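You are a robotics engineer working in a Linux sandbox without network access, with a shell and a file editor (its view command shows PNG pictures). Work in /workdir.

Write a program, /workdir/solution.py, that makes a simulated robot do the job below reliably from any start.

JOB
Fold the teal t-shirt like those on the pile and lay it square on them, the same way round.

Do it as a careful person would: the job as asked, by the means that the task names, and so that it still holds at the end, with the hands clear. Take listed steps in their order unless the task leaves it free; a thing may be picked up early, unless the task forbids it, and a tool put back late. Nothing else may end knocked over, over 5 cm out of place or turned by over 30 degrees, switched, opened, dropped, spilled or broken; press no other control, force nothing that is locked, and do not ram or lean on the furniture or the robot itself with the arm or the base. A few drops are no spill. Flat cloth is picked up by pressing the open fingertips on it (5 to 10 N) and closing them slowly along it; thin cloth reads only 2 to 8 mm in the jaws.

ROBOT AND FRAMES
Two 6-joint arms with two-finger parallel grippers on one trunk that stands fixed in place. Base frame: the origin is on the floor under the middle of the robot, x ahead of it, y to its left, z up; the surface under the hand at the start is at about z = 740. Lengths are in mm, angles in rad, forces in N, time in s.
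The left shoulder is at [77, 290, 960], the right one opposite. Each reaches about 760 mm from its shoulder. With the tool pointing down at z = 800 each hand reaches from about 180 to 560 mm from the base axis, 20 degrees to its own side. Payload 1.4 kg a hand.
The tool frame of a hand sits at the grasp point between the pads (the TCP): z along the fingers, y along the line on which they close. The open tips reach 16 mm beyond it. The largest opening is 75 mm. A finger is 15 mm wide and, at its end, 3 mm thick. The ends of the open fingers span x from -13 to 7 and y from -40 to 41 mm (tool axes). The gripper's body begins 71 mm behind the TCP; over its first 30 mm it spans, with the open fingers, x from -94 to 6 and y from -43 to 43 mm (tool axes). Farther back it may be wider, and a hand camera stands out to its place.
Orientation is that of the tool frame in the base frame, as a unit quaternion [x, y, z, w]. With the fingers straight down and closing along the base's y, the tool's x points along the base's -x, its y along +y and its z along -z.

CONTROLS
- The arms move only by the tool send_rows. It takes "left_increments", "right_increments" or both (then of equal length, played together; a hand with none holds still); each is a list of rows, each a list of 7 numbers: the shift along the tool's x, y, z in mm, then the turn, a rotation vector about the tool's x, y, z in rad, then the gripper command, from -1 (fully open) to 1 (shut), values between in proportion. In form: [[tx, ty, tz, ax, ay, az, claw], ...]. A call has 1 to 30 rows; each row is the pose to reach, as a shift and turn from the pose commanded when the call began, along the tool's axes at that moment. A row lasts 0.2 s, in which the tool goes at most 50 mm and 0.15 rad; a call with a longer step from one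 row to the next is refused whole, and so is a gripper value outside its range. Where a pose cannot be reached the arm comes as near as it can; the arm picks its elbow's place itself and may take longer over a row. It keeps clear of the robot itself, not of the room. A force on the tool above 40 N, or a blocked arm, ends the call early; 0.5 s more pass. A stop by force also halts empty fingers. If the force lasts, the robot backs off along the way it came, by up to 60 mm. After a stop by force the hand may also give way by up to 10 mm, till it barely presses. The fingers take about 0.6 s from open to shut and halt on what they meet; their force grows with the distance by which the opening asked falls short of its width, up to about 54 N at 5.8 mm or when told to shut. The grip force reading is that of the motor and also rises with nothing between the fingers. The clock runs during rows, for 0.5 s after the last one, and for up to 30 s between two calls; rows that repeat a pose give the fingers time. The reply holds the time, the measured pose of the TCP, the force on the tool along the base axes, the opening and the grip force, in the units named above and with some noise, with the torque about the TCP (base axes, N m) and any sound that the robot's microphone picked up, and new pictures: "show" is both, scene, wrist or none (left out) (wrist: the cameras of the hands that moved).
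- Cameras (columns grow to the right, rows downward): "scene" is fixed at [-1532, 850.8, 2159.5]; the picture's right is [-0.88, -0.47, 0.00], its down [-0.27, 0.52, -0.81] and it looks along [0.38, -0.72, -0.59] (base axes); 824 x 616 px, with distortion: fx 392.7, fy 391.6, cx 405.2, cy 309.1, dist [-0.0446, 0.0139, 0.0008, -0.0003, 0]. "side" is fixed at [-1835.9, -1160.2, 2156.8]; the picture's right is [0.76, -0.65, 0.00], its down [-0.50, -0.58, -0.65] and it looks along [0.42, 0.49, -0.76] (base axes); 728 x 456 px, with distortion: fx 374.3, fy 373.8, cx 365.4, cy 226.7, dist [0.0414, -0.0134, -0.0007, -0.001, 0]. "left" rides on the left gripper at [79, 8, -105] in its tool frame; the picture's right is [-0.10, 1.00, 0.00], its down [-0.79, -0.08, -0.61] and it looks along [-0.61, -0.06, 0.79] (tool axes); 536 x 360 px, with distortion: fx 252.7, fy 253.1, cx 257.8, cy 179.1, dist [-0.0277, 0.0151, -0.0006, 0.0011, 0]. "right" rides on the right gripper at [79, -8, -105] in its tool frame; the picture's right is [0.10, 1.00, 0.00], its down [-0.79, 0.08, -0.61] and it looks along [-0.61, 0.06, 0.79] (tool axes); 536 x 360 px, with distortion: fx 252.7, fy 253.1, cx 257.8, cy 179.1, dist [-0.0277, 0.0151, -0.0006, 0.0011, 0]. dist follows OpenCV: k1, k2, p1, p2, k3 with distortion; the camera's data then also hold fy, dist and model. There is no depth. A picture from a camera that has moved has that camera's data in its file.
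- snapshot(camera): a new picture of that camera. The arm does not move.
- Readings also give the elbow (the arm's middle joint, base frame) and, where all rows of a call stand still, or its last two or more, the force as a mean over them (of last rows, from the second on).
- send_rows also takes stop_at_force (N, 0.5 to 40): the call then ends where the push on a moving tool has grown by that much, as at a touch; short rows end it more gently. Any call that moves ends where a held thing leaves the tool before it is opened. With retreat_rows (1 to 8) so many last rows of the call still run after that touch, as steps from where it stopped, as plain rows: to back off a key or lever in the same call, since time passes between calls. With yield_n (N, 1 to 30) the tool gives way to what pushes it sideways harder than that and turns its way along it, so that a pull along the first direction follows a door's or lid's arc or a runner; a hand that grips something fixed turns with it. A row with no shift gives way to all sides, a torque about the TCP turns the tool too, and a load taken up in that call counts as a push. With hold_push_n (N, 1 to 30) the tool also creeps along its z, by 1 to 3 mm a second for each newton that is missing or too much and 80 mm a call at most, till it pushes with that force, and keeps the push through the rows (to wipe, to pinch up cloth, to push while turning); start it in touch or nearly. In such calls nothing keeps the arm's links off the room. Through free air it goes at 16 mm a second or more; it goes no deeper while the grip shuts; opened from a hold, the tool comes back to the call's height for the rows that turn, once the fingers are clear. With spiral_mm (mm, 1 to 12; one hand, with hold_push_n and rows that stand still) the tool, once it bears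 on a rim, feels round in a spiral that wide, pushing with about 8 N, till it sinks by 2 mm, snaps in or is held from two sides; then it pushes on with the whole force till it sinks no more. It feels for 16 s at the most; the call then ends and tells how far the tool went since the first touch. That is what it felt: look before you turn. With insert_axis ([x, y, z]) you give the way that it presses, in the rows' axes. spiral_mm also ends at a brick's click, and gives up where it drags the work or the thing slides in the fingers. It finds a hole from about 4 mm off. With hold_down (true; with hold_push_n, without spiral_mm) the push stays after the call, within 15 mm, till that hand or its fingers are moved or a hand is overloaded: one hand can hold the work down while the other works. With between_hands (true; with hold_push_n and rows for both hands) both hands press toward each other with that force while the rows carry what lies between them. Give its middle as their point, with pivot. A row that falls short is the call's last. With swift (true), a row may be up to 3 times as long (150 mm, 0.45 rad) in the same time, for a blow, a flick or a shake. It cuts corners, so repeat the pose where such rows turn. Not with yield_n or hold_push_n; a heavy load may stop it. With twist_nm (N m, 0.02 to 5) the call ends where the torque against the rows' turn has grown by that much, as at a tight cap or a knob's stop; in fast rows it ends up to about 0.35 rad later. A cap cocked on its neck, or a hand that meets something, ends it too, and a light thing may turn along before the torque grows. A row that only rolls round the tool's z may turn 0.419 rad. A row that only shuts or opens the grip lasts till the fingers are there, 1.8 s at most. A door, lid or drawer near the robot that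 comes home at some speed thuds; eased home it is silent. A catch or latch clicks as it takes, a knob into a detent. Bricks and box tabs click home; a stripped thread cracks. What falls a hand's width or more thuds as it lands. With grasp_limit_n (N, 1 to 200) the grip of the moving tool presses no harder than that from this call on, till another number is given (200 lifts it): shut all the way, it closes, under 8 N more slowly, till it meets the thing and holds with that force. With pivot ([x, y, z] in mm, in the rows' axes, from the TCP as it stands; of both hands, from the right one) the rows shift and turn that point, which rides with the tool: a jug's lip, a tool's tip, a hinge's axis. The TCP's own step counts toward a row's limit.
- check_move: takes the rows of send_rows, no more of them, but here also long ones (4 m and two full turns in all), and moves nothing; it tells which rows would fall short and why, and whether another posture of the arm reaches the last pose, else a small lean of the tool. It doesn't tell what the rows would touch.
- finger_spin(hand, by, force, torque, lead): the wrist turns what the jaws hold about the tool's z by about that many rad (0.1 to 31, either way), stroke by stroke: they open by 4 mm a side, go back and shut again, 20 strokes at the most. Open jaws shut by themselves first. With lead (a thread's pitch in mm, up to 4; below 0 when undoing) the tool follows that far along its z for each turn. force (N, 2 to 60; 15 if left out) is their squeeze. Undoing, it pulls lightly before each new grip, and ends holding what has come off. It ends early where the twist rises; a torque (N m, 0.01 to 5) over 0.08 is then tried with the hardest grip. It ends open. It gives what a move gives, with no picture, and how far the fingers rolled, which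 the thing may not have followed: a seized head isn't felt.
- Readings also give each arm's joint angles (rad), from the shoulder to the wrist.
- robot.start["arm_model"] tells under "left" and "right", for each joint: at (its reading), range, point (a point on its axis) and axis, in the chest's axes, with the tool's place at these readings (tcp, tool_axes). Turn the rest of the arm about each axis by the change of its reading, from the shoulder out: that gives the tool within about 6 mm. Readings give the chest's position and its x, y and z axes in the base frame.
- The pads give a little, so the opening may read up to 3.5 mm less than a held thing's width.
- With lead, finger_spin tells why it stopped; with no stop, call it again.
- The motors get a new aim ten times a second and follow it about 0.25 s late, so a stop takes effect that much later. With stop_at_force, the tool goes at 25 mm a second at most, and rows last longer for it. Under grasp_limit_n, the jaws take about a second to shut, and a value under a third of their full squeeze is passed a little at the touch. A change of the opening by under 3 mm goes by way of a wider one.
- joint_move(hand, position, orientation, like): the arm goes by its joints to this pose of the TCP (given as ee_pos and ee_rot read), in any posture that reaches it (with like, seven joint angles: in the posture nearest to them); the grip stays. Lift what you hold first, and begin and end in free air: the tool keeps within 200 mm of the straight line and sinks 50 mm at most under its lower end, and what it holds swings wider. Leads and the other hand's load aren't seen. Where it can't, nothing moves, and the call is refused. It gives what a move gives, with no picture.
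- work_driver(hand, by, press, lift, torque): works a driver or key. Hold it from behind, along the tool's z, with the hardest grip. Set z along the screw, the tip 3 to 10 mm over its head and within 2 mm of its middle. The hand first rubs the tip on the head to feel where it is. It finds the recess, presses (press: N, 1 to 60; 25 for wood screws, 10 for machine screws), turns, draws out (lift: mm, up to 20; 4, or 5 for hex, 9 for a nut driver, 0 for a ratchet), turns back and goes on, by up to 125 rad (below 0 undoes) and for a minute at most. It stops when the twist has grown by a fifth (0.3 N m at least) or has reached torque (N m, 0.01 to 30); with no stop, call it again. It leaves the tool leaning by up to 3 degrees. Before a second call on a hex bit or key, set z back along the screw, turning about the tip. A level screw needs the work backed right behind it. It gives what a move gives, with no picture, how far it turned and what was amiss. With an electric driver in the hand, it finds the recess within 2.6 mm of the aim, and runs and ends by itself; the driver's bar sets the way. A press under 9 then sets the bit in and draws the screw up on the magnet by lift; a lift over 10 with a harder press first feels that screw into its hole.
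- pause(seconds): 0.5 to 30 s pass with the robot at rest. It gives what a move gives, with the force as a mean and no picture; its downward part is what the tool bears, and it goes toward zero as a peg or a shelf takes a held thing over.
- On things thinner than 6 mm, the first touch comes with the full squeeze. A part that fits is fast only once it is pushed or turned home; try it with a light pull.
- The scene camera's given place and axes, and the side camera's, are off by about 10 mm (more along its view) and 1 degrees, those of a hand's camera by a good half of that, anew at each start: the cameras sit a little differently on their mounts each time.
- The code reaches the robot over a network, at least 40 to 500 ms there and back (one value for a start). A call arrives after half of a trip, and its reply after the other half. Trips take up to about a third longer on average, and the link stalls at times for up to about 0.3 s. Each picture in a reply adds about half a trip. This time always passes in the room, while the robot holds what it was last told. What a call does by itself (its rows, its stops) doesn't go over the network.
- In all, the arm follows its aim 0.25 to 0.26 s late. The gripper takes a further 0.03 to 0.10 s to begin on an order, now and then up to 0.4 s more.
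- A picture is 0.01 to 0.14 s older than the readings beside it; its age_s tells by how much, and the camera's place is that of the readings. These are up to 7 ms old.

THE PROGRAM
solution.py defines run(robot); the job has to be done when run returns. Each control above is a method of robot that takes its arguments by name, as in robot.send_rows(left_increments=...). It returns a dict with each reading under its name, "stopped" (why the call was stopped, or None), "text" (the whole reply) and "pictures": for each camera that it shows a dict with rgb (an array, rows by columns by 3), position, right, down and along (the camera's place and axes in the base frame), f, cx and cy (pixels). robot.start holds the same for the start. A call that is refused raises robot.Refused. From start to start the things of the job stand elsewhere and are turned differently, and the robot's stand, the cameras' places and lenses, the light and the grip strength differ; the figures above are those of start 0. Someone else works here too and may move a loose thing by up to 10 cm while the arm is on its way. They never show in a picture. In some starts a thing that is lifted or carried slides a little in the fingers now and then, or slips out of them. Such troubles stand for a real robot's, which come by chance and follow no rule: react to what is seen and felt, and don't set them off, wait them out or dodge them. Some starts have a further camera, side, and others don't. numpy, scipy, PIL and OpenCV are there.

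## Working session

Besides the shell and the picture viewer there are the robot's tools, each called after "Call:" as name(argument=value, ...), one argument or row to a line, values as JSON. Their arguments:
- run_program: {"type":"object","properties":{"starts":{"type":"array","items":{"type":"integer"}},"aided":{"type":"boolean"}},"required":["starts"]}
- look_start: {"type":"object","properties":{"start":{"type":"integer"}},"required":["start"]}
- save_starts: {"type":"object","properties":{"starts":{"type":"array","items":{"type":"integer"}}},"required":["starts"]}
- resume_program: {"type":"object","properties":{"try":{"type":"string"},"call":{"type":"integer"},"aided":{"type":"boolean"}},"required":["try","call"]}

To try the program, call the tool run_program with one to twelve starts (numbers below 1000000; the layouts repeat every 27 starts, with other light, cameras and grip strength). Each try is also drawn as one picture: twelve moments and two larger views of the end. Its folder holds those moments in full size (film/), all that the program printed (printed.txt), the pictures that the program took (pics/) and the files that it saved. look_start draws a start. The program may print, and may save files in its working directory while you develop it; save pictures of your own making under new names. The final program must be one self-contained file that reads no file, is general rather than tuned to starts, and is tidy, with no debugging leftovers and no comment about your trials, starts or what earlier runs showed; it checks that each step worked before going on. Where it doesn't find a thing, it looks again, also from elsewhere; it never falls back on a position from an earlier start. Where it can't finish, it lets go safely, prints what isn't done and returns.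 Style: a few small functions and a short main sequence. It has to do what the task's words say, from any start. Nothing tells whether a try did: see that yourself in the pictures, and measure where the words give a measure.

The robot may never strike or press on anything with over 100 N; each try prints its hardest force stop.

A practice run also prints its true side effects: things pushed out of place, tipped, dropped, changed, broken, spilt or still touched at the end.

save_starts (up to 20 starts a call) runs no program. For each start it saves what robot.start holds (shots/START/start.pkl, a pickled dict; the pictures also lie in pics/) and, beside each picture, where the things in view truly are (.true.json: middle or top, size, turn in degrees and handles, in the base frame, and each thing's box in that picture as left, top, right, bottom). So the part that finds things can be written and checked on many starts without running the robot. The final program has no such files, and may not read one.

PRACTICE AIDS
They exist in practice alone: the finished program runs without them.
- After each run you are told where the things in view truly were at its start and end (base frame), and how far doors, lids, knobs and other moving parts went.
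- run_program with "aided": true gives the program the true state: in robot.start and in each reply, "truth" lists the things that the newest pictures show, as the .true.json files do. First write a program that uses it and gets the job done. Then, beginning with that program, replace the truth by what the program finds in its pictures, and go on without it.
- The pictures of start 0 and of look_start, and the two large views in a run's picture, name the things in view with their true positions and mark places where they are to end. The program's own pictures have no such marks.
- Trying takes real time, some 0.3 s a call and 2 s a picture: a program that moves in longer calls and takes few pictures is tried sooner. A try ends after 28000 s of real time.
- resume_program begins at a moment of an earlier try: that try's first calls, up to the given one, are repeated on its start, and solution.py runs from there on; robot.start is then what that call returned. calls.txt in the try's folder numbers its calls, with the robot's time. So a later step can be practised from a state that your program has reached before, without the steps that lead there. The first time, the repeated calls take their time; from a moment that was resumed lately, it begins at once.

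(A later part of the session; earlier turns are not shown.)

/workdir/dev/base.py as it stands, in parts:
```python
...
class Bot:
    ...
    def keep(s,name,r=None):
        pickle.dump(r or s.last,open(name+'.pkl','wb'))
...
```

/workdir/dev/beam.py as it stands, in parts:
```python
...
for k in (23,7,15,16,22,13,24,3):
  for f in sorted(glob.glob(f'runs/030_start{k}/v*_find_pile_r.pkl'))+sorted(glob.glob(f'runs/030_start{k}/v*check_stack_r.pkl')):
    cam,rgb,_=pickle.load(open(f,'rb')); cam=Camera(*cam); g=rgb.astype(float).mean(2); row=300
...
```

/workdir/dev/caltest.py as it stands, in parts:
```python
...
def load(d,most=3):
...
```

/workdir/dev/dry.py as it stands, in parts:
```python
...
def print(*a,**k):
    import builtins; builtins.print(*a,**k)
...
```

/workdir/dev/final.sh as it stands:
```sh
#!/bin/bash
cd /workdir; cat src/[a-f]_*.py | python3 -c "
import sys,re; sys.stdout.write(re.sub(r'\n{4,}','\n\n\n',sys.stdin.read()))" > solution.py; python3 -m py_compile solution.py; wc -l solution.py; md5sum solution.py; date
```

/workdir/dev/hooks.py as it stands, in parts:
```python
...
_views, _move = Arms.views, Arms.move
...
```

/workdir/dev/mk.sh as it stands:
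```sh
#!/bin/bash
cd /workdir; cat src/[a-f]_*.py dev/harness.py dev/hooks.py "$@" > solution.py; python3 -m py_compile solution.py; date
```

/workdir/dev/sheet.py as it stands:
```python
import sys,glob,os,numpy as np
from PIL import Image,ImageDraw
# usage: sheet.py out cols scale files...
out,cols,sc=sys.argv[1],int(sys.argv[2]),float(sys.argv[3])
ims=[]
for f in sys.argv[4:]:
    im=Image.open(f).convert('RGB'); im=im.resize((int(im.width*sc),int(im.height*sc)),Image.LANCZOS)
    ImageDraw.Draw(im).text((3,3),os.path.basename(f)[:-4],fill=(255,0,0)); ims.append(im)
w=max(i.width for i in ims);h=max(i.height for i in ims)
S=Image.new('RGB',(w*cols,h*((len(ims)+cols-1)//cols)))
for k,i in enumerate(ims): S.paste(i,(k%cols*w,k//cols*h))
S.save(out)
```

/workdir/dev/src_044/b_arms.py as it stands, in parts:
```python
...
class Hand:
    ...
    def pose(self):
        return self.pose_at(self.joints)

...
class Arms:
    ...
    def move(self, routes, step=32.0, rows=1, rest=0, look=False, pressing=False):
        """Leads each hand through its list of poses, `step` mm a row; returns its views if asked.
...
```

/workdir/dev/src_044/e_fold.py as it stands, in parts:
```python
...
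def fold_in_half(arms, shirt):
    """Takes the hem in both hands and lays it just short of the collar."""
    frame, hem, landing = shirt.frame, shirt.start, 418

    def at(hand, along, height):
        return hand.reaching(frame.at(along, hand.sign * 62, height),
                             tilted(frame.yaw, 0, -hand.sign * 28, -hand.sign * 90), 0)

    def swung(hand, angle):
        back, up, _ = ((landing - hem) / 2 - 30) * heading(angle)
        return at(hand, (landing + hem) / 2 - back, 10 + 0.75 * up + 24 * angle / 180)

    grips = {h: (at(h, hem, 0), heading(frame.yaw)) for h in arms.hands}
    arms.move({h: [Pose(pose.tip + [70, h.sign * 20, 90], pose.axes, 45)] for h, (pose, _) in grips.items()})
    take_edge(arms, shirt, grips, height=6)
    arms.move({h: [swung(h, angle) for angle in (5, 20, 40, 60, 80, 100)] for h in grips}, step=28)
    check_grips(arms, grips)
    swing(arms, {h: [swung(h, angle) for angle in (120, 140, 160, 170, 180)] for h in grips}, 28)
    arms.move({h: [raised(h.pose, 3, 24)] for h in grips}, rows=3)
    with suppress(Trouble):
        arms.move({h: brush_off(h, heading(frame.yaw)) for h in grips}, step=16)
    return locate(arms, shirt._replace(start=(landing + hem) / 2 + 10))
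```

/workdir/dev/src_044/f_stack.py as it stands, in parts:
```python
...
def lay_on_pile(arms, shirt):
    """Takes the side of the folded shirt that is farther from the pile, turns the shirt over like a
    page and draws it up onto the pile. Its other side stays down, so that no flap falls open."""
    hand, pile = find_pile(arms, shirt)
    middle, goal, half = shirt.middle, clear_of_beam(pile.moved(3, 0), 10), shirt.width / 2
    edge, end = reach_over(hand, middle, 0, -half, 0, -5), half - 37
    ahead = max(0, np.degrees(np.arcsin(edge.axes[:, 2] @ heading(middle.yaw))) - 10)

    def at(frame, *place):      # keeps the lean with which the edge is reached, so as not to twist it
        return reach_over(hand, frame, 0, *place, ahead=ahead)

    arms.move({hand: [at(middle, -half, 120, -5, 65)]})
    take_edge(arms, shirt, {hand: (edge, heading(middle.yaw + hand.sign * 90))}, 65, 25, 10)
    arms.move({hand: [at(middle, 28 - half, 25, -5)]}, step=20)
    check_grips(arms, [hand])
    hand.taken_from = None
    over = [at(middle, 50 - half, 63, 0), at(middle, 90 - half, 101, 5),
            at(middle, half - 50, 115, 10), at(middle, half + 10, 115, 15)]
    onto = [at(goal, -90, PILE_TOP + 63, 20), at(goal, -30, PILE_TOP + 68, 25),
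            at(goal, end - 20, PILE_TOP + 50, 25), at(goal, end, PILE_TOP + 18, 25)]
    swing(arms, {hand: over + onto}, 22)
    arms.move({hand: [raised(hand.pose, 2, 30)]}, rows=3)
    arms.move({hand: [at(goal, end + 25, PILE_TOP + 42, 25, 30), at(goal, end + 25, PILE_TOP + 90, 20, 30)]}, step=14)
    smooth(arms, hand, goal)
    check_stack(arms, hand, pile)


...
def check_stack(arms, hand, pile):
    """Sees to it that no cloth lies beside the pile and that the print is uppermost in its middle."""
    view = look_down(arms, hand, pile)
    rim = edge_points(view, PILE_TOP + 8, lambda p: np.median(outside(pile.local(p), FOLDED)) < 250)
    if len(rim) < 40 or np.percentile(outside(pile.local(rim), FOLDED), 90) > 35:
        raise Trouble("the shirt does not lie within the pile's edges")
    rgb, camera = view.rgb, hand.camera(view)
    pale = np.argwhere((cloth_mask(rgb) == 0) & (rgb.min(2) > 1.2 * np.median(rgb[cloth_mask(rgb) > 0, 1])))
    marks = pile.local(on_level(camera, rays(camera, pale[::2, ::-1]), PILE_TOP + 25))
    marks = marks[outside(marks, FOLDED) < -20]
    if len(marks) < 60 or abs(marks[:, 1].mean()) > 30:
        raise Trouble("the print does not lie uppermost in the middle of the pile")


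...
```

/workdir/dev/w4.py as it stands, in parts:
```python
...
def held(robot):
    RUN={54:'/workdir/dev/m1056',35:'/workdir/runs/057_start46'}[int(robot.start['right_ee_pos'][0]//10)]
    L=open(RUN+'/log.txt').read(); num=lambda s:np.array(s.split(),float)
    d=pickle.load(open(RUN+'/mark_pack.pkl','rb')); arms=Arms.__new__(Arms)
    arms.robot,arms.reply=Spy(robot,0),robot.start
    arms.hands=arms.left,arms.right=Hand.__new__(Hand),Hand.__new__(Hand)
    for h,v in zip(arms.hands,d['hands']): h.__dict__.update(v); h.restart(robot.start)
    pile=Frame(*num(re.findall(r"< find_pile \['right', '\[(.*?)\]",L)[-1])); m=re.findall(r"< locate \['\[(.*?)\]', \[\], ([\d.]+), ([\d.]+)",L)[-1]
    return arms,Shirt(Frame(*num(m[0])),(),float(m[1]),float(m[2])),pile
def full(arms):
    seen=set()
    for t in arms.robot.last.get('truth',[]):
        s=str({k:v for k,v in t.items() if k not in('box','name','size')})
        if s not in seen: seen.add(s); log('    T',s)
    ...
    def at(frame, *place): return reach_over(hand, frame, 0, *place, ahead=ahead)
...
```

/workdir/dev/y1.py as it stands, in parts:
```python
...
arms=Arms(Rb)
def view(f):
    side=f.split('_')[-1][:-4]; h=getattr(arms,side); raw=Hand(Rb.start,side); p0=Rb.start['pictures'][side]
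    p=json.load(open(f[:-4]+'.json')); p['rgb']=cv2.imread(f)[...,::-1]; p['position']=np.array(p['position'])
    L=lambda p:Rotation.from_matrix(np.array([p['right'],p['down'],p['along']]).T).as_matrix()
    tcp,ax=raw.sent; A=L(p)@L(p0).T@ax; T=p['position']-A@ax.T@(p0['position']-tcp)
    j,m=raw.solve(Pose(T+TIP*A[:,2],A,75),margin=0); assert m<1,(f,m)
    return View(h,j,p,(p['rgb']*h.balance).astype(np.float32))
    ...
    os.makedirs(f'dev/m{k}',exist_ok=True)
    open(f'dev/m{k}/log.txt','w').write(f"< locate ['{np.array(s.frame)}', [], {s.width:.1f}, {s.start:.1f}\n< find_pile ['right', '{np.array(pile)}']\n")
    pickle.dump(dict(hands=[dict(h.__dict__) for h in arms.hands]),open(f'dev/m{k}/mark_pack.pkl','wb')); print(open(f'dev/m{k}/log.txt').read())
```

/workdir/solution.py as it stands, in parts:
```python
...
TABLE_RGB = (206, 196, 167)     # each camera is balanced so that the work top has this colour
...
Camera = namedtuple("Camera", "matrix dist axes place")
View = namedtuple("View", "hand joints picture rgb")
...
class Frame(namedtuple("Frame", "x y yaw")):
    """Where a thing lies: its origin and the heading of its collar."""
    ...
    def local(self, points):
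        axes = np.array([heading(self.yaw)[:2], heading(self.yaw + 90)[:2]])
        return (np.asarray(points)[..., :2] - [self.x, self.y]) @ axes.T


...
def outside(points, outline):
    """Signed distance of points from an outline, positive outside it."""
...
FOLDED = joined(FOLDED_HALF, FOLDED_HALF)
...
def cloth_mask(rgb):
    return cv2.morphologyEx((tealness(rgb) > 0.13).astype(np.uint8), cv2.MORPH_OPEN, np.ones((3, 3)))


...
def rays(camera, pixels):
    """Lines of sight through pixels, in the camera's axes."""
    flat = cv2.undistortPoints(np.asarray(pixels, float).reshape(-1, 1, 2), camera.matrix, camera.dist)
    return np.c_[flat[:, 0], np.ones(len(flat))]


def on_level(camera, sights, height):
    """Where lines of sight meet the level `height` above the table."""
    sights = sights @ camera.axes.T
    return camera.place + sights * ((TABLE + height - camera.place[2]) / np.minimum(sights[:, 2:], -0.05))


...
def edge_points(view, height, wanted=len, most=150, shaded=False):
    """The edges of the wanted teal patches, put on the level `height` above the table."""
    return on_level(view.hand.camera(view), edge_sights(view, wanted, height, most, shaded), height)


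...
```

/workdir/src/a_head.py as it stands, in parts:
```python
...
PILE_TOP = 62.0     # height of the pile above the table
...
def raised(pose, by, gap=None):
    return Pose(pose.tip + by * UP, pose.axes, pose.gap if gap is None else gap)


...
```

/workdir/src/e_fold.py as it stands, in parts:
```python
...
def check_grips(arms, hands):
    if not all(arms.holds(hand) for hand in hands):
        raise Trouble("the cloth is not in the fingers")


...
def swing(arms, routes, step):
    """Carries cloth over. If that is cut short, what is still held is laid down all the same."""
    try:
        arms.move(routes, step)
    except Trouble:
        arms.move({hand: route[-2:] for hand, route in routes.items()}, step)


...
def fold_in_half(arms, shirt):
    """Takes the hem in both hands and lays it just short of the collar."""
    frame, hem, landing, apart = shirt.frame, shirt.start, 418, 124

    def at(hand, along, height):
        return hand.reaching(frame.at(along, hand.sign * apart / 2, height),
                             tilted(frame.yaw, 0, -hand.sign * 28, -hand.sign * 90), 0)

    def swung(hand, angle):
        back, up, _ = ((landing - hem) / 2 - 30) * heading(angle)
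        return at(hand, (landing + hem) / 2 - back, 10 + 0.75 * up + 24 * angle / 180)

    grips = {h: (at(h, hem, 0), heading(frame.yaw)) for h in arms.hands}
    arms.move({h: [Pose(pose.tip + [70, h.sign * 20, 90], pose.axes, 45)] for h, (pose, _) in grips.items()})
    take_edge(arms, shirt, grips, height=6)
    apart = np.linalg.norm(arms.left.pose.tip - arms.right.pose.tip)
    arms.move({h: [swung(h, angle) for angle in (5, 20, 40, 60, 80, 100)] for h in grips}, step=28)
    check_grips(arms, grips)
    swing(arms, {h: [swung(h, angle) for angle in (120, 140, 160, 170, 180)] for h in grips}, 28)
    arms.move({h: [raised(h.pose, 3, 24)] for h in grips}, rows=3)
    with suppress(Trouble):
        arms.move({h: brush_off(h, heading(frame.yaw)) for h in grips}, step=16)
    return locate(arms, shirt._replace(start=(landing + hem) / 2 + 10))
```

View /workdir/dev/s.png

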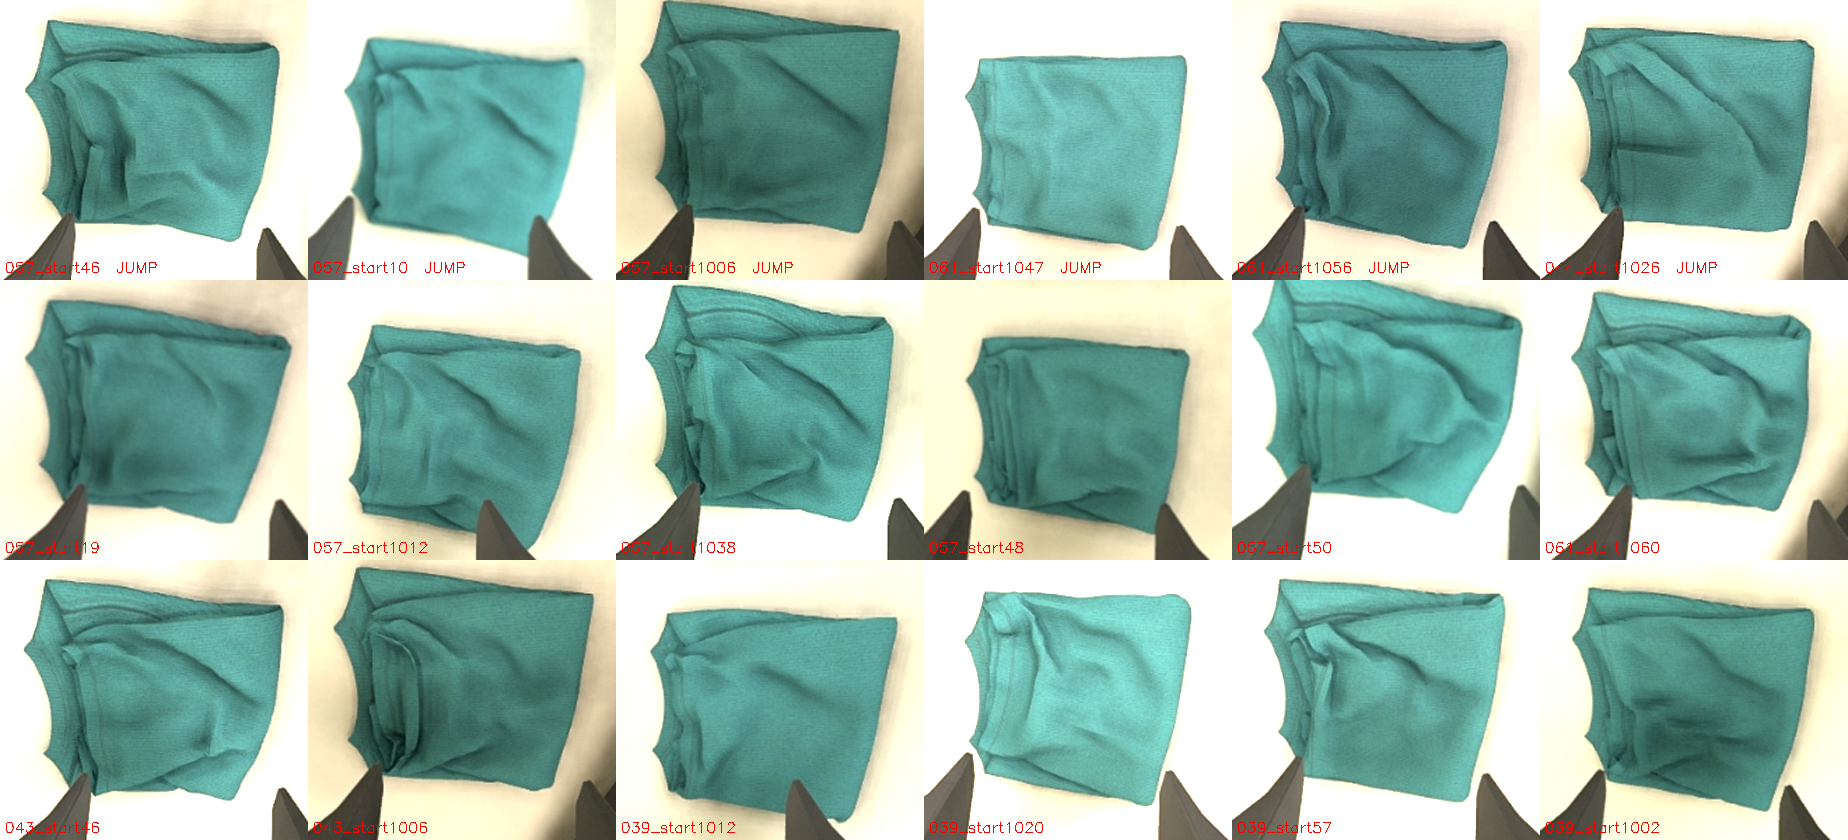

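```bash
cd /workdir && md5sum solution.py dev/final_061.py dev/final_044.py && ls -d runs/06* && cat dev/w2.py | tail -22
```

```text
466378c189c43a419dcaea0433f89242  solution.py
466378c189c43a419dcaea0433f89242  dev/final_061.py
782071b94840d1cd2ff88d36d80c9ad7  dev/final_044.py
runs/060_start46
runs/061_start1047
runs/061_start1048
runs/061_start1049
runs/061_start1053
runs/061_start1054
runs/061_start1055
runs/061_start1056
runs/061_start1057
runs/061_start1058
runs/061_start1059
runs/061_start1060
runs/061_start1065
runs/062_start1056
runs/063_start1056
runs/065_start1056
runs/066_start1056
    return arms,Shirt(Frame(*num(m[0])),(),float(m[1]),float(m[2])),pile
def full(arms):
    seen=set()
    for t in arms.robot.last.get('truth',[]):
        s=str({k:v for k,v in t.items() if k not in('box','name','size')})
        if s not in seen: seen.add(s); log('    T',s)
def main(robot):
    arms,shirt,pile=held(robot); hand=arms.right
    middle, goal, half = shirt.middle, clear_of_beam(pile.moved(3, 0), 10), shirt.width / 2
    edge, end = reach_over(hand, middle, 0, -half, 0, -5), half - 37
    ahead = max(0, np.degrees(np.arcsin(edge.axes[:, 2] @ heading(middle.yaw))) - 10)
    def at(frame, *place): return reach_over(hand, frame, 0, *place, ahead=ahead)
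    hand.command(at(middle,35-half,-5,-5)); hand.sent=hand.command(at(middle, 28 - half, 25, -5))[:2]
    over = [at(middle, 50 - half, 63, 0), at(middle, 90 - half, 101, 5),
            at(middle, half - 50, 115, 10), at(middle, half + 10, H[0], 15)]
    onto = [at(goal, -90, PILE_TOP + H[1], 20), at(goal, -30, PILE_TOP + H[2], 25),
            at(goal, end - 20, PILE_TOP + H[3], 25), at(goal, end, PILE_TOP + 18, 25)]
    _move(arms,{hand:over+onto},22)
    arms.move({hand: [raised(hand.pose, 2, 30)]}, rows=3)
    arms.move({hand: [at(goal, end + 25, PILE_TOP + 42, 25, 30), at(goal, end + 25, PILE_TOP + 90, 20, 30)]}, step=14)
    check_stack(arms, hand, pile)
H=(130,88,92,55)
```

```bash
cd /workdir && python3 - <<'EOF'
s=open('dev/w4.py').read()
i=s.index("    over = [")
s=s[:i]+'''    over = [at(middle, 50 - half, 63, 0), at(middle, 90 - half, 101, 5),
            at(middle, half - 50, 112, 12), at(middle, half, 90, 22)]
    keep(_move(arms,{hand:over+[at(goal, -140, 88, 25)]},22,look=True),'h'); full(arms)
    for p in (at(goal, -110, PILE_TOP + 32, 25), at(goal, -90, PILE_TOP + 36, 25), at(goal, -55, PILE_TOP + 42, 25)):
        keep(_move(arms,{hand:[p]},22,look=True),'h'); full(arms)
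    _move(arms,{hand:[at(goal, -15, PILE_TOP + 66, 25), at(goal, end - 20, PILE_TOP + 50, 25), at(goal, end, PILE_TOP + 18, 25)]},22)
    arms.move({hand: [raised(hand.pose, 2, 30)]}, rows=3)
    arms.move({hand: [at(goal, end + 25, PILE_TOP + 42, 25, 30), at(goal, end + 25, PILE_TOP + 90, 20, 30)]}, step=14)
    check_stack(arms, hand, pile)
'''
open('dev/w5.py','w').write(s)
EOF
dev/mk.sh dev/w5.py
```

```text
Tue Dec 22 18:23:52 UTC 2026
```

Call:
resume_program(
  try="061_start1056",
  call=71,
  aided=true,
)

```text
start 1056: the program ran to its end; ended at 173 s after 8 calls; force stops 0; side effects: none; picture: runs/067_start1056/film.png
truly, at the start (base frame, mm): teal t-shirt middle [488.0, 111.0, 742.0]; folded teal t-shirt middle [469.0, -346.0, 792.0], turned -104.0 degrees; folded teal t-shirt middle [478.0, -356.0, 771.0], turned -103.0 degrees; folded teal t-shirt middle [473.0, -347.0, 750.0], turned -105.0 degrees
truly, at the end (base frame, mm): teal t-shirt middle [464.0, -342.0, 815.0]; folded teal t-shirt middle [478.0, -355.0, 792.0], turned -101.0 degrees; folded teal t-shirt middle [475.0, -339.0, 771.0], turned -110.0 degrees; folded teal t-shirt middle [470.0, -352.0, 750.0], turned -103.0 degrees
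```

```bash
cd /workdir && cp dev/final_061.py solution.py; r=$(ls -d runs/*_start1056 | tail -1); grep -v "'yaw'" $r/log.txt | cut -c1-170 | head -24; python3 dev/sheet.py dev/s.png 3 1.0 $r/v*_h_?.png $r/v*check_stack_r.png
cat > dev/y4.py <<'EOF'
# figures of the last check on logged end views
import pickle,glob,re,sys
sys.argv=['','runs/061_start1056']; __name__='x'
exec(open('dev/y1.py').read())
class FH:
    def camera(s,v): return v.picture
num=lambda s:np.array(s.split(),float)
def figures(view,pile):
    rim = edge_points(view, PILE_TOP + 8, lambda p: np.median(outside(pile.local(p), FOLDED)) < 250)
    o=outside(pile.local(rim), FOLDED); rgb, camera = view.rgb, view.hand.camera(view)
    pale = np.argwhere((cloth_mask(rgb) == 0) & (rgb.min(2) > 1.2 * np.median(rgb[cloth_mask(rgb) > 0, 1])))
    marks = pile.local(on_level(camera, rays(camera, pale[::2, ::-1]), PILE_TOP + 25)); marks = marks[outside(marks, FOLDED) < -20]
    return np.r_[np.percentile(o,[90,97,100]),len(marks),marks[:,1].mean(),np.median(marks[:,1]),np.median(abs(marks[:,1])),np.median(marks[:,0])]
R=[];N=[]
for r in sorted(glob.glob('runs/03[239]_*')+glob.glob('runs/043_*')+glob.glob('runs/057_*')):
    F=sorted(glob.glob(r+'/v*check_stack_r.pkl'))
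    if not F: continue
    L=open(r+'/log.txt').read(); pile=Frame(*num(re.findall(r"< find_pile \['right', '\[(.*?)\]",L)[-1]))
    cam,rgb,side=pickle.load(open(F[-1],'rb')); c=cv2.imread(r+'/pics/000_right.png')[...,::-1].reshape(-1,3)
    R.append(figures(View(FH(),None,Camera(*cam),(rgb*(TABLE_RGB/np.median(c[c[:,0]>=np.percentile(c[:,0],85)],axis=0))).astype(np.float32)),pile)); N.append(r)
R=np.array(R); print(len(R),'rim90 97 max | n mean med |med| along'); print(np.percentile(R,[0,50,90,100],axis=0)); print([N[i] for i in R.argmax(0)])
for h,v in zip(arms.hands,pickle.load(open('dev/m1056/mark_pack.pkl','rb'))['hands']): h.__dict__.update(v)
print(figures(view('runs/061_start1056/pics/101_right.png'),Frame(472.7,-342.4,-12.3)))
EOF
python3 dev/y4.py
```

```text
[1] send_rows t=159.6 real 33 r:[494.8, -223.1, 831.3] F[3.2, 0.4, -0.8] w8.3
    T {'centre': [502.0, -180.0, 782.0], 'corners': [[579.0, -244.0, 826.0], [639.0, -159.0, 750.0], [410.0, -134.0, 767.0], [418.0, -199.0, 743.0]], 'top_z': 862.0}
[2] send_rows t=160.7 real 11 r:[492.9, -252.1, 839.2] F[2.2, 0.0, -1.4] w8.3
    T {'centre': [498.0, -206.0, 786.0], 'corners': [[579.0, -271.0, 836.0], [632.0, -168.0, 758.0], [401.0, -170.0, 769.0], [418.0, -224.0, 755.0]], 'top_z': 866.0}
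[3] send_rows t=161.5 real 12 r:[488.5, -271.0, 843.1] F[2.0, -0.5, -0.7] w8.3
    T {'centre': [494.0, -221.0, 790.0], 'corners': [[576.0, -291.0, 842.0], [617.0, -170.0, 750.0], [399.0, -185.0, 760.0], [433.0, -259.0, 857.0]], 'top_z': 873.0}
[4] send_rows t=162.6 real 14 r:[480.9, -304.4, 849.9] F[2.3, 0.5, -1.5] w8.3
    T {'centre': [491.0, -246.0, 798.0], 'corners': [[569.0, -325.0, 848.0], [610.0, -198.0, 750.0], [411.0, -194.0, 766.0], [428.0, -289.0, 865.0]], 'top_z': 880.0}
[5] send_rows t=164.9 real 21 r:[453.5, -414.7, 831.1] F[0.6, 0.6, 2.9] w8.4
[6] send_rows t=166.1 real 12 r:[454.5, -415.0, 831.8] F[1.1, 0.2, -0.1] w29.4
       main r aim [ 462.1 -405.1  822. ] err [ 5.6 -3.4  0.5]
[7] send_rows t=168.1 real 17 r:[454.2, -440.4, 902.5] F[-0.7, -0.6, -1.1] w29.4
       main r aim [ 456.8 -429.5  892. ] err [10.6 -5.1  0.5]
> check_stack
[8] send_rows t=172.5 real 3 l:[377.1, 301.5, 937.3] F[-0.4, -0.2, -0.1] w74.9 r:[473.7, -337.2, 1023.7] F[-3.4, -0.3, -1.1] w75.1
       check_stack r aim [ 468.9 -336.4 1010. ] err [ 8.4 -2.9 -0.9] l aim [380. 300. 920.] err [-1.7  1.   0.9]
    truth {'centre': [464.0, -342.0, 815.0], 'corners': [[538.0, -452.0, 810.0], [586.0, -267.0, 817.0], [404.0, -230.0, 795.0], [359.0, -411.0, 842.0]], 'top_z': 853.0}
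    pile [478.0, -355.0, 792.0] -101.0
    pile [475.0, -339.0, 771.0] -110.0
    pile [470.0, -352.0, 750.0] -103.0
< check_stack None[ WARN:0@0.262] global loadsave.cpp:275 findDecoder imread_('runs/032_start10/pics/000_right.png'): can't open/read file: check file path/integrity
Traceback (most recent call last):
  File "/workdir/dev/y4.py", line 19, in <module>
    cam,rgb,side=pickle.load(open(F[-1],'rb')); c=cv2.imread(r+'/pics/000_right.png')[...,::-1].reshape(-1,3)
                                                  ~~~~~~~~~~~~~~~~~~~~~~~~~~~~~~~~~~~^^^^^^^^^^
TypeError: 'NoneType' object is not subscriptable
```

View /workdir/dev/s.png

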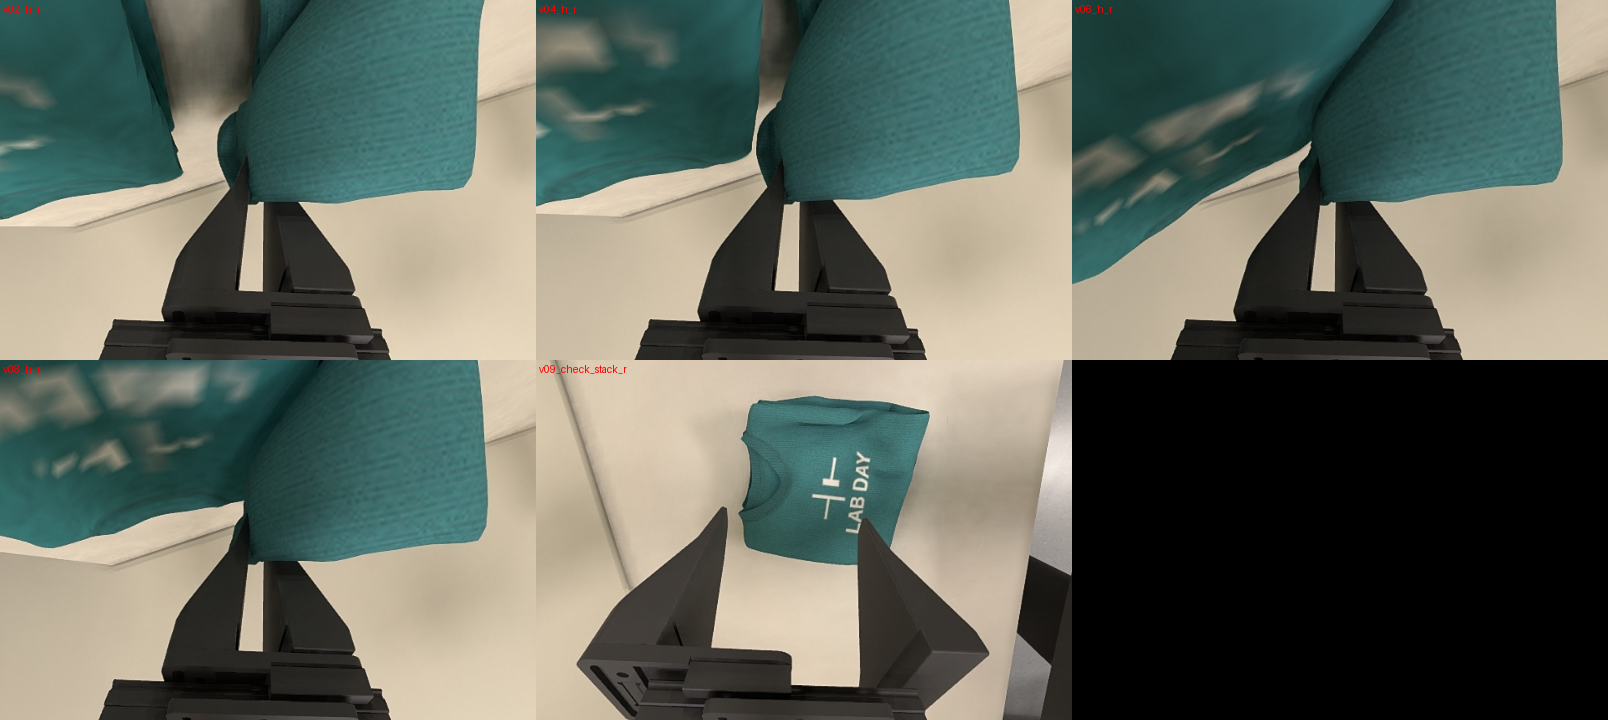

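```bash
cd /workdir && head -20 runs/067_start1056/log.txt | cut -c1-170; sed -i "s#cam,rgb,side=pickle.load(open(F\[-1\],'rb')); c=.*#cam,rgb,side=pickle.load(open(F[-1],'rb')); c=rgb.reshape(-1,3)#" dev/y4.py; python3 dev/y4.py; cat runs/067_start1056/pics/*right.json | cut -c1-120
```

```text
[1] send_rows t=159.6 real 33 r:[494.8, -223.1, 831.3] F[3.2, 0.4, -0.8] w8.3
    T {'centre': [502.0, -180.0, 782.0], 'corners': [[579.0, -244.0, 826.0], [639.0, -159.0, 750.0], [410.0, -134.0, 767.0], [418.0, -199.0, 743.0]], 'top_z': 862.0}
    T {'centre': [469.0, -346.0, 792.0], 'yaw': -104.0, 'tilt': 0, 'foot_top_z': [782.0, 802.0]}
    T {'centre': [478.0, -356.0, 771.0], 'yaw': -103.0, 'tilt': 0, 'foot_top_z': [758.0, 783.0]}
    T {'centre': [473.0, -347.0, 750.0], 'yaw': -105.0, 'tilt': 0, 'foot_top_z': [738.0, 762.0]}
[2] send_rows t=160.7 real 11 r:[492.9, -252.1, 839.2] F[2.2, 0.0, -1.4] w8.3
    T {'centre': [498.0, -206.0, 786.0], 'corners': [[579.0, -271.0, 836.0], [632.0, -168.0, 758.0], [401.0, -170.0, 769.0], [418.0, -224.0, 755.0]], 'top_z': 866.0}
    T {'centre': [469.0, -346.0, 792.0], 'yaw': -104.0, 'tilt': 0, 'foot_top_z': [782.0, 802.0]}
    T {'centre': [478.0, -356.0, 771.0], 'yaw': -103.0, 'tilt': 0, 'foot_top_z': [758.0, 783.0]}
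    T {'centre': [473.0, -347.0, 750.0], 'yaw': -105.0, 'tilt': 0, 'foot_top_z': [738.0, 762.0]}
[3] send_rows t=161.5 real 12 r:[488.5, -271.0, 843.1] F[2.0, -0.5, -0.7] w8.3
    T {'centre': [494.0, -221.0, 790.0], 'corners': [[576.0, -291.0, 842.0], [617.0, -170.0, 750.0], [399.0, -185.0, 760.0], [433.0, -259.0, 857.0]], 'top_z': 873.0}
    T {'centre': [477.0, -341.0, 824.0], 'yaw': -103.0, 'tilt': 21, 'foot_top_z': [780.0, 869.0]}
    T {'centre': [477.0, -339.0, 787.0], 'yaw': -110.0, 'tilt': 1, 'foot_top_z': [753.0, 821.0]}
    T {'centre': [470.0, -352.0, 750.0], 'yaw': -103.0, 'tilt': 0, 'foot_top_z': [738.0, 762.0]}
[4] send_rows t=162.6 real 14 r:[480.9, -304.4, 849.9] F[2.3, 0.5, -1.5] w8.3
    T {'centre': [491.0, -246.0, 798.0], 'corners': [[569.0, -325.0, 848.0], [610.0, -198.0, 750.0], [411.0, -194.0, 766.0], [428.0, -289.0, 865.0]], 'top_z': 880.0}
    T {'centre': [478.0, -355.0, 792.0], 'yaw': -101.0, 'tilt': 0, 'foot_top_z': [782.0, 802.0]}
    T {'centre': [475.0, -339.0, 771.0], 'yaw': -110.0, 'tilt': 0, 'foot_top_z': [758.0, 783.0]}
    T {'centre': [470.0, -352.0, 750.0], 'yaw': -103.0, 'tilt': 0, 'foot_top_z': [738.0, 762.0]}
45 rim90 97 max | n mean med |med| along
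[[ 10.7  15.2  17.9 309.  -27.7 -25.1  15.5 -50.5]
 [ 20.5  24.   25.6 489.   -1.5  -4.4  18.2 -37.8]
 [ 24.1  26.5  29.8 543.6  10.5   7.8  21.4 -29.4]
 [ 37.2  38.7  39.  584.   30.6  28.4  28.4 -27. ]]
['runs/032_start9', 'runs/032_start9', 'runs/032_start9', 'runs/033_start43', 'runs/032_start4', 'runs/032_start4', 'runs/032_start4', 'runs/039_start1006']
[ 29.9  35.2  48.5 359.    5.4  30.1  59.5 -43.4]
{"position": [366.6, -229.6, 857.7], "right": [0.0143, 0.952, 0.3058], "down": [0.1987, -0.3025, 0.9322], "along": [0.98
```

```bash
cd /workdir && python3 - <<'EOF'
s=open('dev/w4.py').read()
i=s.index("    over = [")
s=s[:i]+'''    if pile.x>400:
        over = [at(middle, 50 - half, 63, 0), at(middle, 90 - half, 101, 5), at(middle, half - 50, 112, 12), at(middle, half, 90, 22), at(goal, -140, 88, 25)]
        touch = [at(goal, -110, PILE_TOP + 32, 25), at(goal, -90, PILE_TOP + 36, 25), at(goal, -55, PILE_TOP + 42, 25)]
        onto = [at(goal, -15, PILE_TOP + 66, 25)]
    else:
        over = [at(middle, 50 - half, 63, 0), at(middle, 90 - half, 101, 5), at(middle, half - 50, 115, 10), at(middle, half + 10, 115, 15)]
        touch = [at(goal, -90, PILE_TOP + 63, 20), at(goal, -30, PILE_TOP + 68, 25)]; onto=[]
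    _move(arms,{hand:over},22)
    _move(arms,{hand:touch},5,look=True); full(arms)
    _move(arms,{hand:onto+[at(goal, end - 20, PILE_TOP + 50, 25), at(goal, end, PILE_TOP + 18, 25)]},22,look=True); full(arms)
'''
open('dev/w6.py','w').write(s)
EOF
dev/mk.sh dev/w6.py
```

```text
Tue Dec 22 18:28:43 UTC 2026
```

Call:
resume_program(
  try="061_start1056",
  call=71,
  aided=true,
)

```text
start 1056: the program ran to its end; ended at 167 s after 3 calls; force stops 0; side effects: lw tee is still touched; picture: runs/068_start1056/film.png
truly, at the start (base frame, mm): teal t-shirt middle [488.0, 111.0, 742.0]; folded teal t-shirt middle [469.0, -346.0, 792.0], turned -104.0 degrees; folded teal t-shirt middle [478.0, -356.0, 771.0], turned -103.0 degrees; folded teal t-shirt middle [473.0, -347.0, 750.0], turned -105.0 degrees
truly, at the end (base frame, mm): teal t-shirt middle [467.0, -338.0, 817.0]; folded teal t-shirt middle [464.0, -367.0, 792.0], turned -106.0 degrees; folded teal t-shirt middle [478.0, -356.0, 771.0], turned -103.0 degrees; folded teal t-shirt middle [473.0, -347.0, 750.0], turned -105.0 degrees
```

```bash
cd /workdir && cp dev/final_061.py solution.py; r=$(ls -d runs/*_start1056 | tail -1); cut -c1-170 $r/log.txt
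```

```text
[1] send_rows t=159.6 real 36 r:[494.3, -223.4, 830.4] F[3.1, 0.4, -0.8] w8.3
[2] send_rows t=164.2 real 50 r:[479.8, -301.4, 849.2] F[3.0, 1.2, -1.2] w8.3
    T {'centre': [490.0, -243.0, 799.0], 'corners': [[569.0, -314.0, 849.0], [610.0, -198.0, 750.0], [411.0, -190.0, 765.0], [426.0, -288.0, 865.0]], 'top_z': 884.0}
    T {'centre': [469.0, -346.0, 792.0], 'yaw': -104.0, 'tilt': 0, 'foot_top_z': [782.0, 802.0]}
    T {'centre': [478.0, -356.0, 771.0], 'yaw': -103.0, 'tilt': 0, 'foot_top_z': [758.0, 783.0]}
    T {'centre': [473.0, -347.0, 750.0], 'yaw': -105.0, 'tilt': 0, 'foot_top_z': [738.0, 762.0]}
[3] send_rows t=166.5 real 30 r:[454.1, -414.2, 830.5] F[0.6, 0.4, 2.3] w8.4
    T {'centre': [467.0, -338.0, 817.0], 'corners': [[539.0, -440.0, 825.0], [587.0, -269.0, 808.0], [409.0, -228.0, 796.0], [396.0, -412.0, 843.0]], 'top_z': 882.0}
    T {'centre': [464.0, -367.0, 792.0], 'yaw': -106.0, 'tilt': 0, 'foot_top_z': [782.0, 802.0]}
    T {'centre': [478.0, -356.0, 771.0], 'yaw': -103.0, 'tilt': 0, 'foot_top_z': [758.0, 783.0]}
    T {'centre': [473.0, -347.0, 750.0], 'yaw': -105.0, 'tilt': 0, 'foot_top_z': [738.0, 762.0]}
```

```bash
cd /workdir && python3 - <<'EOF'
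def sub(f,a,b):
    s=open(f).read(); assert s.count(a)==1,(f,a,s.count(a)); open(f,'w').write(s.replace(a,b))
sub('src/e_fold.py','frame, hem, landing, apart = shirt.frame, shirt.start, 418, 124','frame, hem, landing = shirt.frame, shirt.start, 418')
sub('src/e_fold.py','hand.sign * apart / 2, height','hand.sign * 62, height')
sub('src/e_fold.py','    apart = np.linalg.norm(arms.left.pose.tip - arms.right.pose.tip)\n','')
sub('src/f_stack.py','if len(marks) < 60 or abs(marks[:, 1].mean()) > 30:','if len(marks) < 60 or np.median(np.abs(marks[:, 1])) > 33:')
sub('src/f_stack.py','''    onto = [at(goal, -90, PILE_TOP + 63, 20), at(goal, -30, PILE_TOP + 68, 25),
            at(goal, end - 20, PILE_TOP + 50, 25), at(goal, end, PILE_TOP + 18, 25)]
    swing(arms, {hand: over + onto}, 22)
''','''    against = [at(goal, -90, PILE_TOP + 63, 20), at(goal, -30, PILE_TOP + 68, 25)]
    onto = [at(goal, end - 20, PILE_TOP + 50, 25), at(goal, end, PILE_TOP + 18, 25)]
    for route, step in ((over, 22), (against, 4), (onto, 16)):      # it meets the pile gently
        check_grips(arms, [hand])
        swing(arms, {hand: route}, step)
''')
sub('src/f_stack.py','''    check_grips(arms, [hand])
    hand.taken_from = None
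''','''    hand.taken_from = None
''')
EOF
sed -n '/^def lay_on_pile/,/^def smooth/p' src/f_stack.py; dev/mk.sh dev/w6.py
```

```text
def lay_on_pile(arms, shirt):
    """Takes the side of the folded shirt that is farther from the pile, turns the shirt over like a
    page and draws it up onto the pile. Its other side stays down, so that no flap falls open."""
    hand, pile = find_pile(arms, shirt)
    middle, goal, half = shirt.middle, clear_of_beam(pile.moved(3, 0), 10), shirt.width / 2
    edge, end = reach_over(hand, middle, 0, -half, 0, -5), half - 37
    ahead = max(0, np.degrees(np.arcsin(edge.axes[:, 2] @ heading(middle.yaw))) - 10)

    def at(frame, *place):      # keeps the lean with which the edge is reached, so as not to twist it
        return reach_over(hand, frame, 0, *place, ahead=ahead)

    arms.move({hand: [at(middle, -half, 120, -5, 65)]})
    take_edge(arms, shirt, {hand: (edge, heading(middle.yaw + hand.sign * 90))}, 65, 25, 10)
    arms.move({hand: [at(middle, 28 - half, 25, -5)]}, step=20)
    hand.taken_from = None
    over = [at(middle, 50 - half, 63, 0), at(middle, 90 - half, 101, 5),
            at(middle, half - 50, 115, 10), at(middle, half + 10, 115, 15)]
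    against = [at(goal, -90, PILE_TOP + 63, 20), at(goal, -30, PILE_TOP + 68, 25)]
    onto = [at(goal, end - 20, PILE_TOP + 50, 25), at(goal, end, PILE_TOP + 18, 25)]
    for route, step in ((over, 22), (against, 4), (onto, 16)):      # it meets the pile gently
        check_grips(arms, [hand])
        swing(arms, {hand: route}, step)
    arms.move({hand: [raised(hand.pose, 2, 30)]}, rows=3)
    arms.move({hand: [at(goal, end + 25, PILE_TOP + 42, 25, 30), at(goal, end + 25, PILE_TOP + 90, 20, 30)]}, step=14)
    smooth(arms, hand, goal)
    check_stack(arms, hand, pile)


def smooth(arms, hand, frame):
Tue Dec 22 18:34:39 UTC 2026
```

Call:
resume_program(
  try="057_start46",
  call=75,
  aided=true,
)

```text
start 46: the program ran to its end; ended at 187 s after 3 calls; force stops 0; side effects: lw tee is still touched; picture: runs/069_start46/film.png
truly, at the start (base frame, mm): teal t-shirt middle [438.0, 126.0, 742.0]; folded teal t-shirt middle [294.0, -314.0, 792.0], turned -103.0 degrees; folded teal t-shirt middle [303.0, -325.0, 771.0], turned -102.0 degrees; folded teal t-shirt middle [298.0, -316.0, 750.0], turned -104.0 degrees
truly, at the end (base frame, mm): teal t-shirt middle [285.0, -313.0, 819.0]; folded teal t-shirt middle [292.0, -327.0, 792.0], turned -101.0 degrees; folded teal t-shirt middle [303.0, -325.0, 771.0], turned -102.0 degrees; folded teal t-shirt middle [298.0, -316.0, 750.0], turned -104.0 degrees
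```

```bash
cd /workdir && cp dev/final_061.py solution.py; r=$(ls -d runs/*_start46 | tail -1); cut -c1-170 $r/log.txt
```

```text
[1] send_rows t=179.0 real 46 r:[320.6, -175.7, 868.0] F[1.9, 0.5, -0.3] w7.8
[2] send_rows t=184.9 real 100 r:[298.9, -291.9, 882.5] F[-2.6, 1.4, 0.2] w7.8
    T {'centre': [298.0, -243.0, 825.0], 'corners': [[366.0, -330.0, 887.0], [402.0, -184.0, 773.0], [217.0, -176.0, 767.0], [207.0, -254.0, 842.0]], 'top_z': 909.0}
    T {'centre': [293.0, -320.0, 792.0], 'yaw': -102.0, 'tilt': 0, 'foot_top_z': [782.0, 802.0]}
    T {'centre': [303.0, -325.0, 771.0], 'yaw': -102.0, 'tilt': 0, 'foot_top_z': [758.0, 783.0]}
    T {'centre': [298.0, -316.0, 750.0], 'yaw': -104.0, 'tilt': 0, 'foot_top_z': [738.0, 762.0]}
[3] send_rows t=187.0 real 47 r:[280.2, -375.3, 835.8] F[1.2, 0.4, 0.9] w7.8
    T {'centre': [285.0, -313.0, 819.0], 'corners': [[337.0, -422.0, 838.0], [391.0, -239.0, 813.0], [214.0, -210.0, 822.0], [191.0, -332.0, 821.0]], 'top_z': 874.0}
    T {'centre': [292.0, -327.0, 792.0], 'yaw': -101.0, 'tilt': 0, 'foot_top_z': [782.0, 802.0]}
    T {'centre': [303.0, -325.0, 771.0], 'yaw': -102.0, 'tilt': 0, 'foot_top_z': [758.0, 783.0]}
    T {'centre': [298.0, -316.0, 750.0], 'yaw': -104.0, 'tilt': 0, 'foot_top_z': [738.0, 762.0]}
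```

```bash
cd /workdir && python3 - <<'EOF'
def sub(f,a,b):
    s=open(f).read(); assert s.count(a)==1,(f,a,s.count(a)); open(f,'w').write(s.replace(a,b))
sub('src/f_stack.py','''at(goal, -30, PILE_TOP + 68, 25)]
    onto = [at(goal, end - 20, PILE_TOP + 50, 25), at(goal, end, PILE_TOP + 18, 25)]
    for route, step in ((over, 22), (against, 4), (onto, 16)):''','''at(goal, -45, PILE_TOP + 68, 24)]
    onto = [at(goal, -25, PILE_TOP + 70, 25), at(goal, end - 20, PILE_TOP + 50, 25),
            at(goal, end, PILE_TOP + 18, 25)]
    for route, step in ((over, 22), (against, 4.5), (onto, 22)):''')
sub('src/f_stack.py','half - 37','half - 35')
EOF
K="[0,3,19,23]" python3 dev/dry.py; dev/final.sh && cp solution.py dev/final_070.py && diff dev/final_061.py solution.py
```

```text
 l(262,-85)+3/10 r(555,-206)+9/11 r(271,102)+3/8 l(575,191)+11/16 l(256,70)-0/28 r(256,-54)-0/28 r(307,-82)+5/110 [205.  70.  -6.] [ 408. -393.   18.]  
 l(299,-62)+3/6 r(611,-120)+14/28 r(271,102)+3/8 l(575,191)+11/16 l(256,70)-0/28 r(256,-54)-0/28 r(545,-29)+4/363 [256.  86.   6.] [ 467. -346.  -14.]  
 l(291,-83)+3/6 r(607,-71)+12/31 r(271,102)+3/8 l(575,191)+11/16 l(256,70)-0/28 r(256,-54)-0/28 r(365,3)+5/1119 [216.  52.  19.] [ 292. -314.  -13.]  
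 l(266,-60)+3/9 r(582,-86)+13/24 r(271,102)+3/8 l(575,191)+11/16 l(256,70)-0/28 r(256,-54)-0/28 r(309,11)+5/1123 [208.  84.  12.] [ 279. -313.   -3.]  
886 solution.py
a4612f165d7d074044b10abdfb154e2f  solution.py
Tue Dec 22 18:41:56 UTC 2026
758c758
<     frame, hem, landing, apart = shirt.frame, shirt.start, 418, 124
---
>     frame, hem, landing = shirt.frame, shirt.start, 418
761c761
<         return hand.reaching(frame.at(along, hand.sign * apart / 2, height),
---
>         return hand.reaching(frame.at(along, hand.sign * 62, height),
771d770
<     apart = np.linalg.norm(arms.left.pose.tip - arms.right.pose.tip)
815c814
<     edge, end = reach_over(hand, middle, 0, -half, 0, -5), half - 37
---
>     edge, end = reach_over(hand, middle, 0, -half, 0, -5), half - 35
824d822
<     check_grips(arms, [hand])
828,830c826,831
<     onto = [at(goal, -90, PILE_TOP + 63, 20), at(goal, -30, PILE_TOP + 68, 25),
<             at(goal, end - 20, PILE_TOP + 50, 25), at(goal, end, PILE_TOP + 18, 25)]
<     swing(arms, {hand: over + onto}, 22)
---
>     against = [at(goal, -90, PILE_TOP + 63, 20), at(goal, -45, PILE_TOP + 68, 24)]
>     onto = [at(goal, -25, PILE_TOP + 70, 25), at(goal, end - 20, PILE_TOP + 50, 25),
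>             at(goal, end, PILE_TOP + 18, 25)]
>     for route, step in ((over, 22), (against, 4.5), (onto, 22)):      # it meets the pile gently
>         check_grips(arms, [hand])
>         swing(arms, {hand: route}, step)
856c857
<     if len(marks) < 60 or abs(marks[:, 1].mean()) > 30:
---
>     if len(marks) < 60 or np.median(np.abs(marks[:, 1])) > 33:
```

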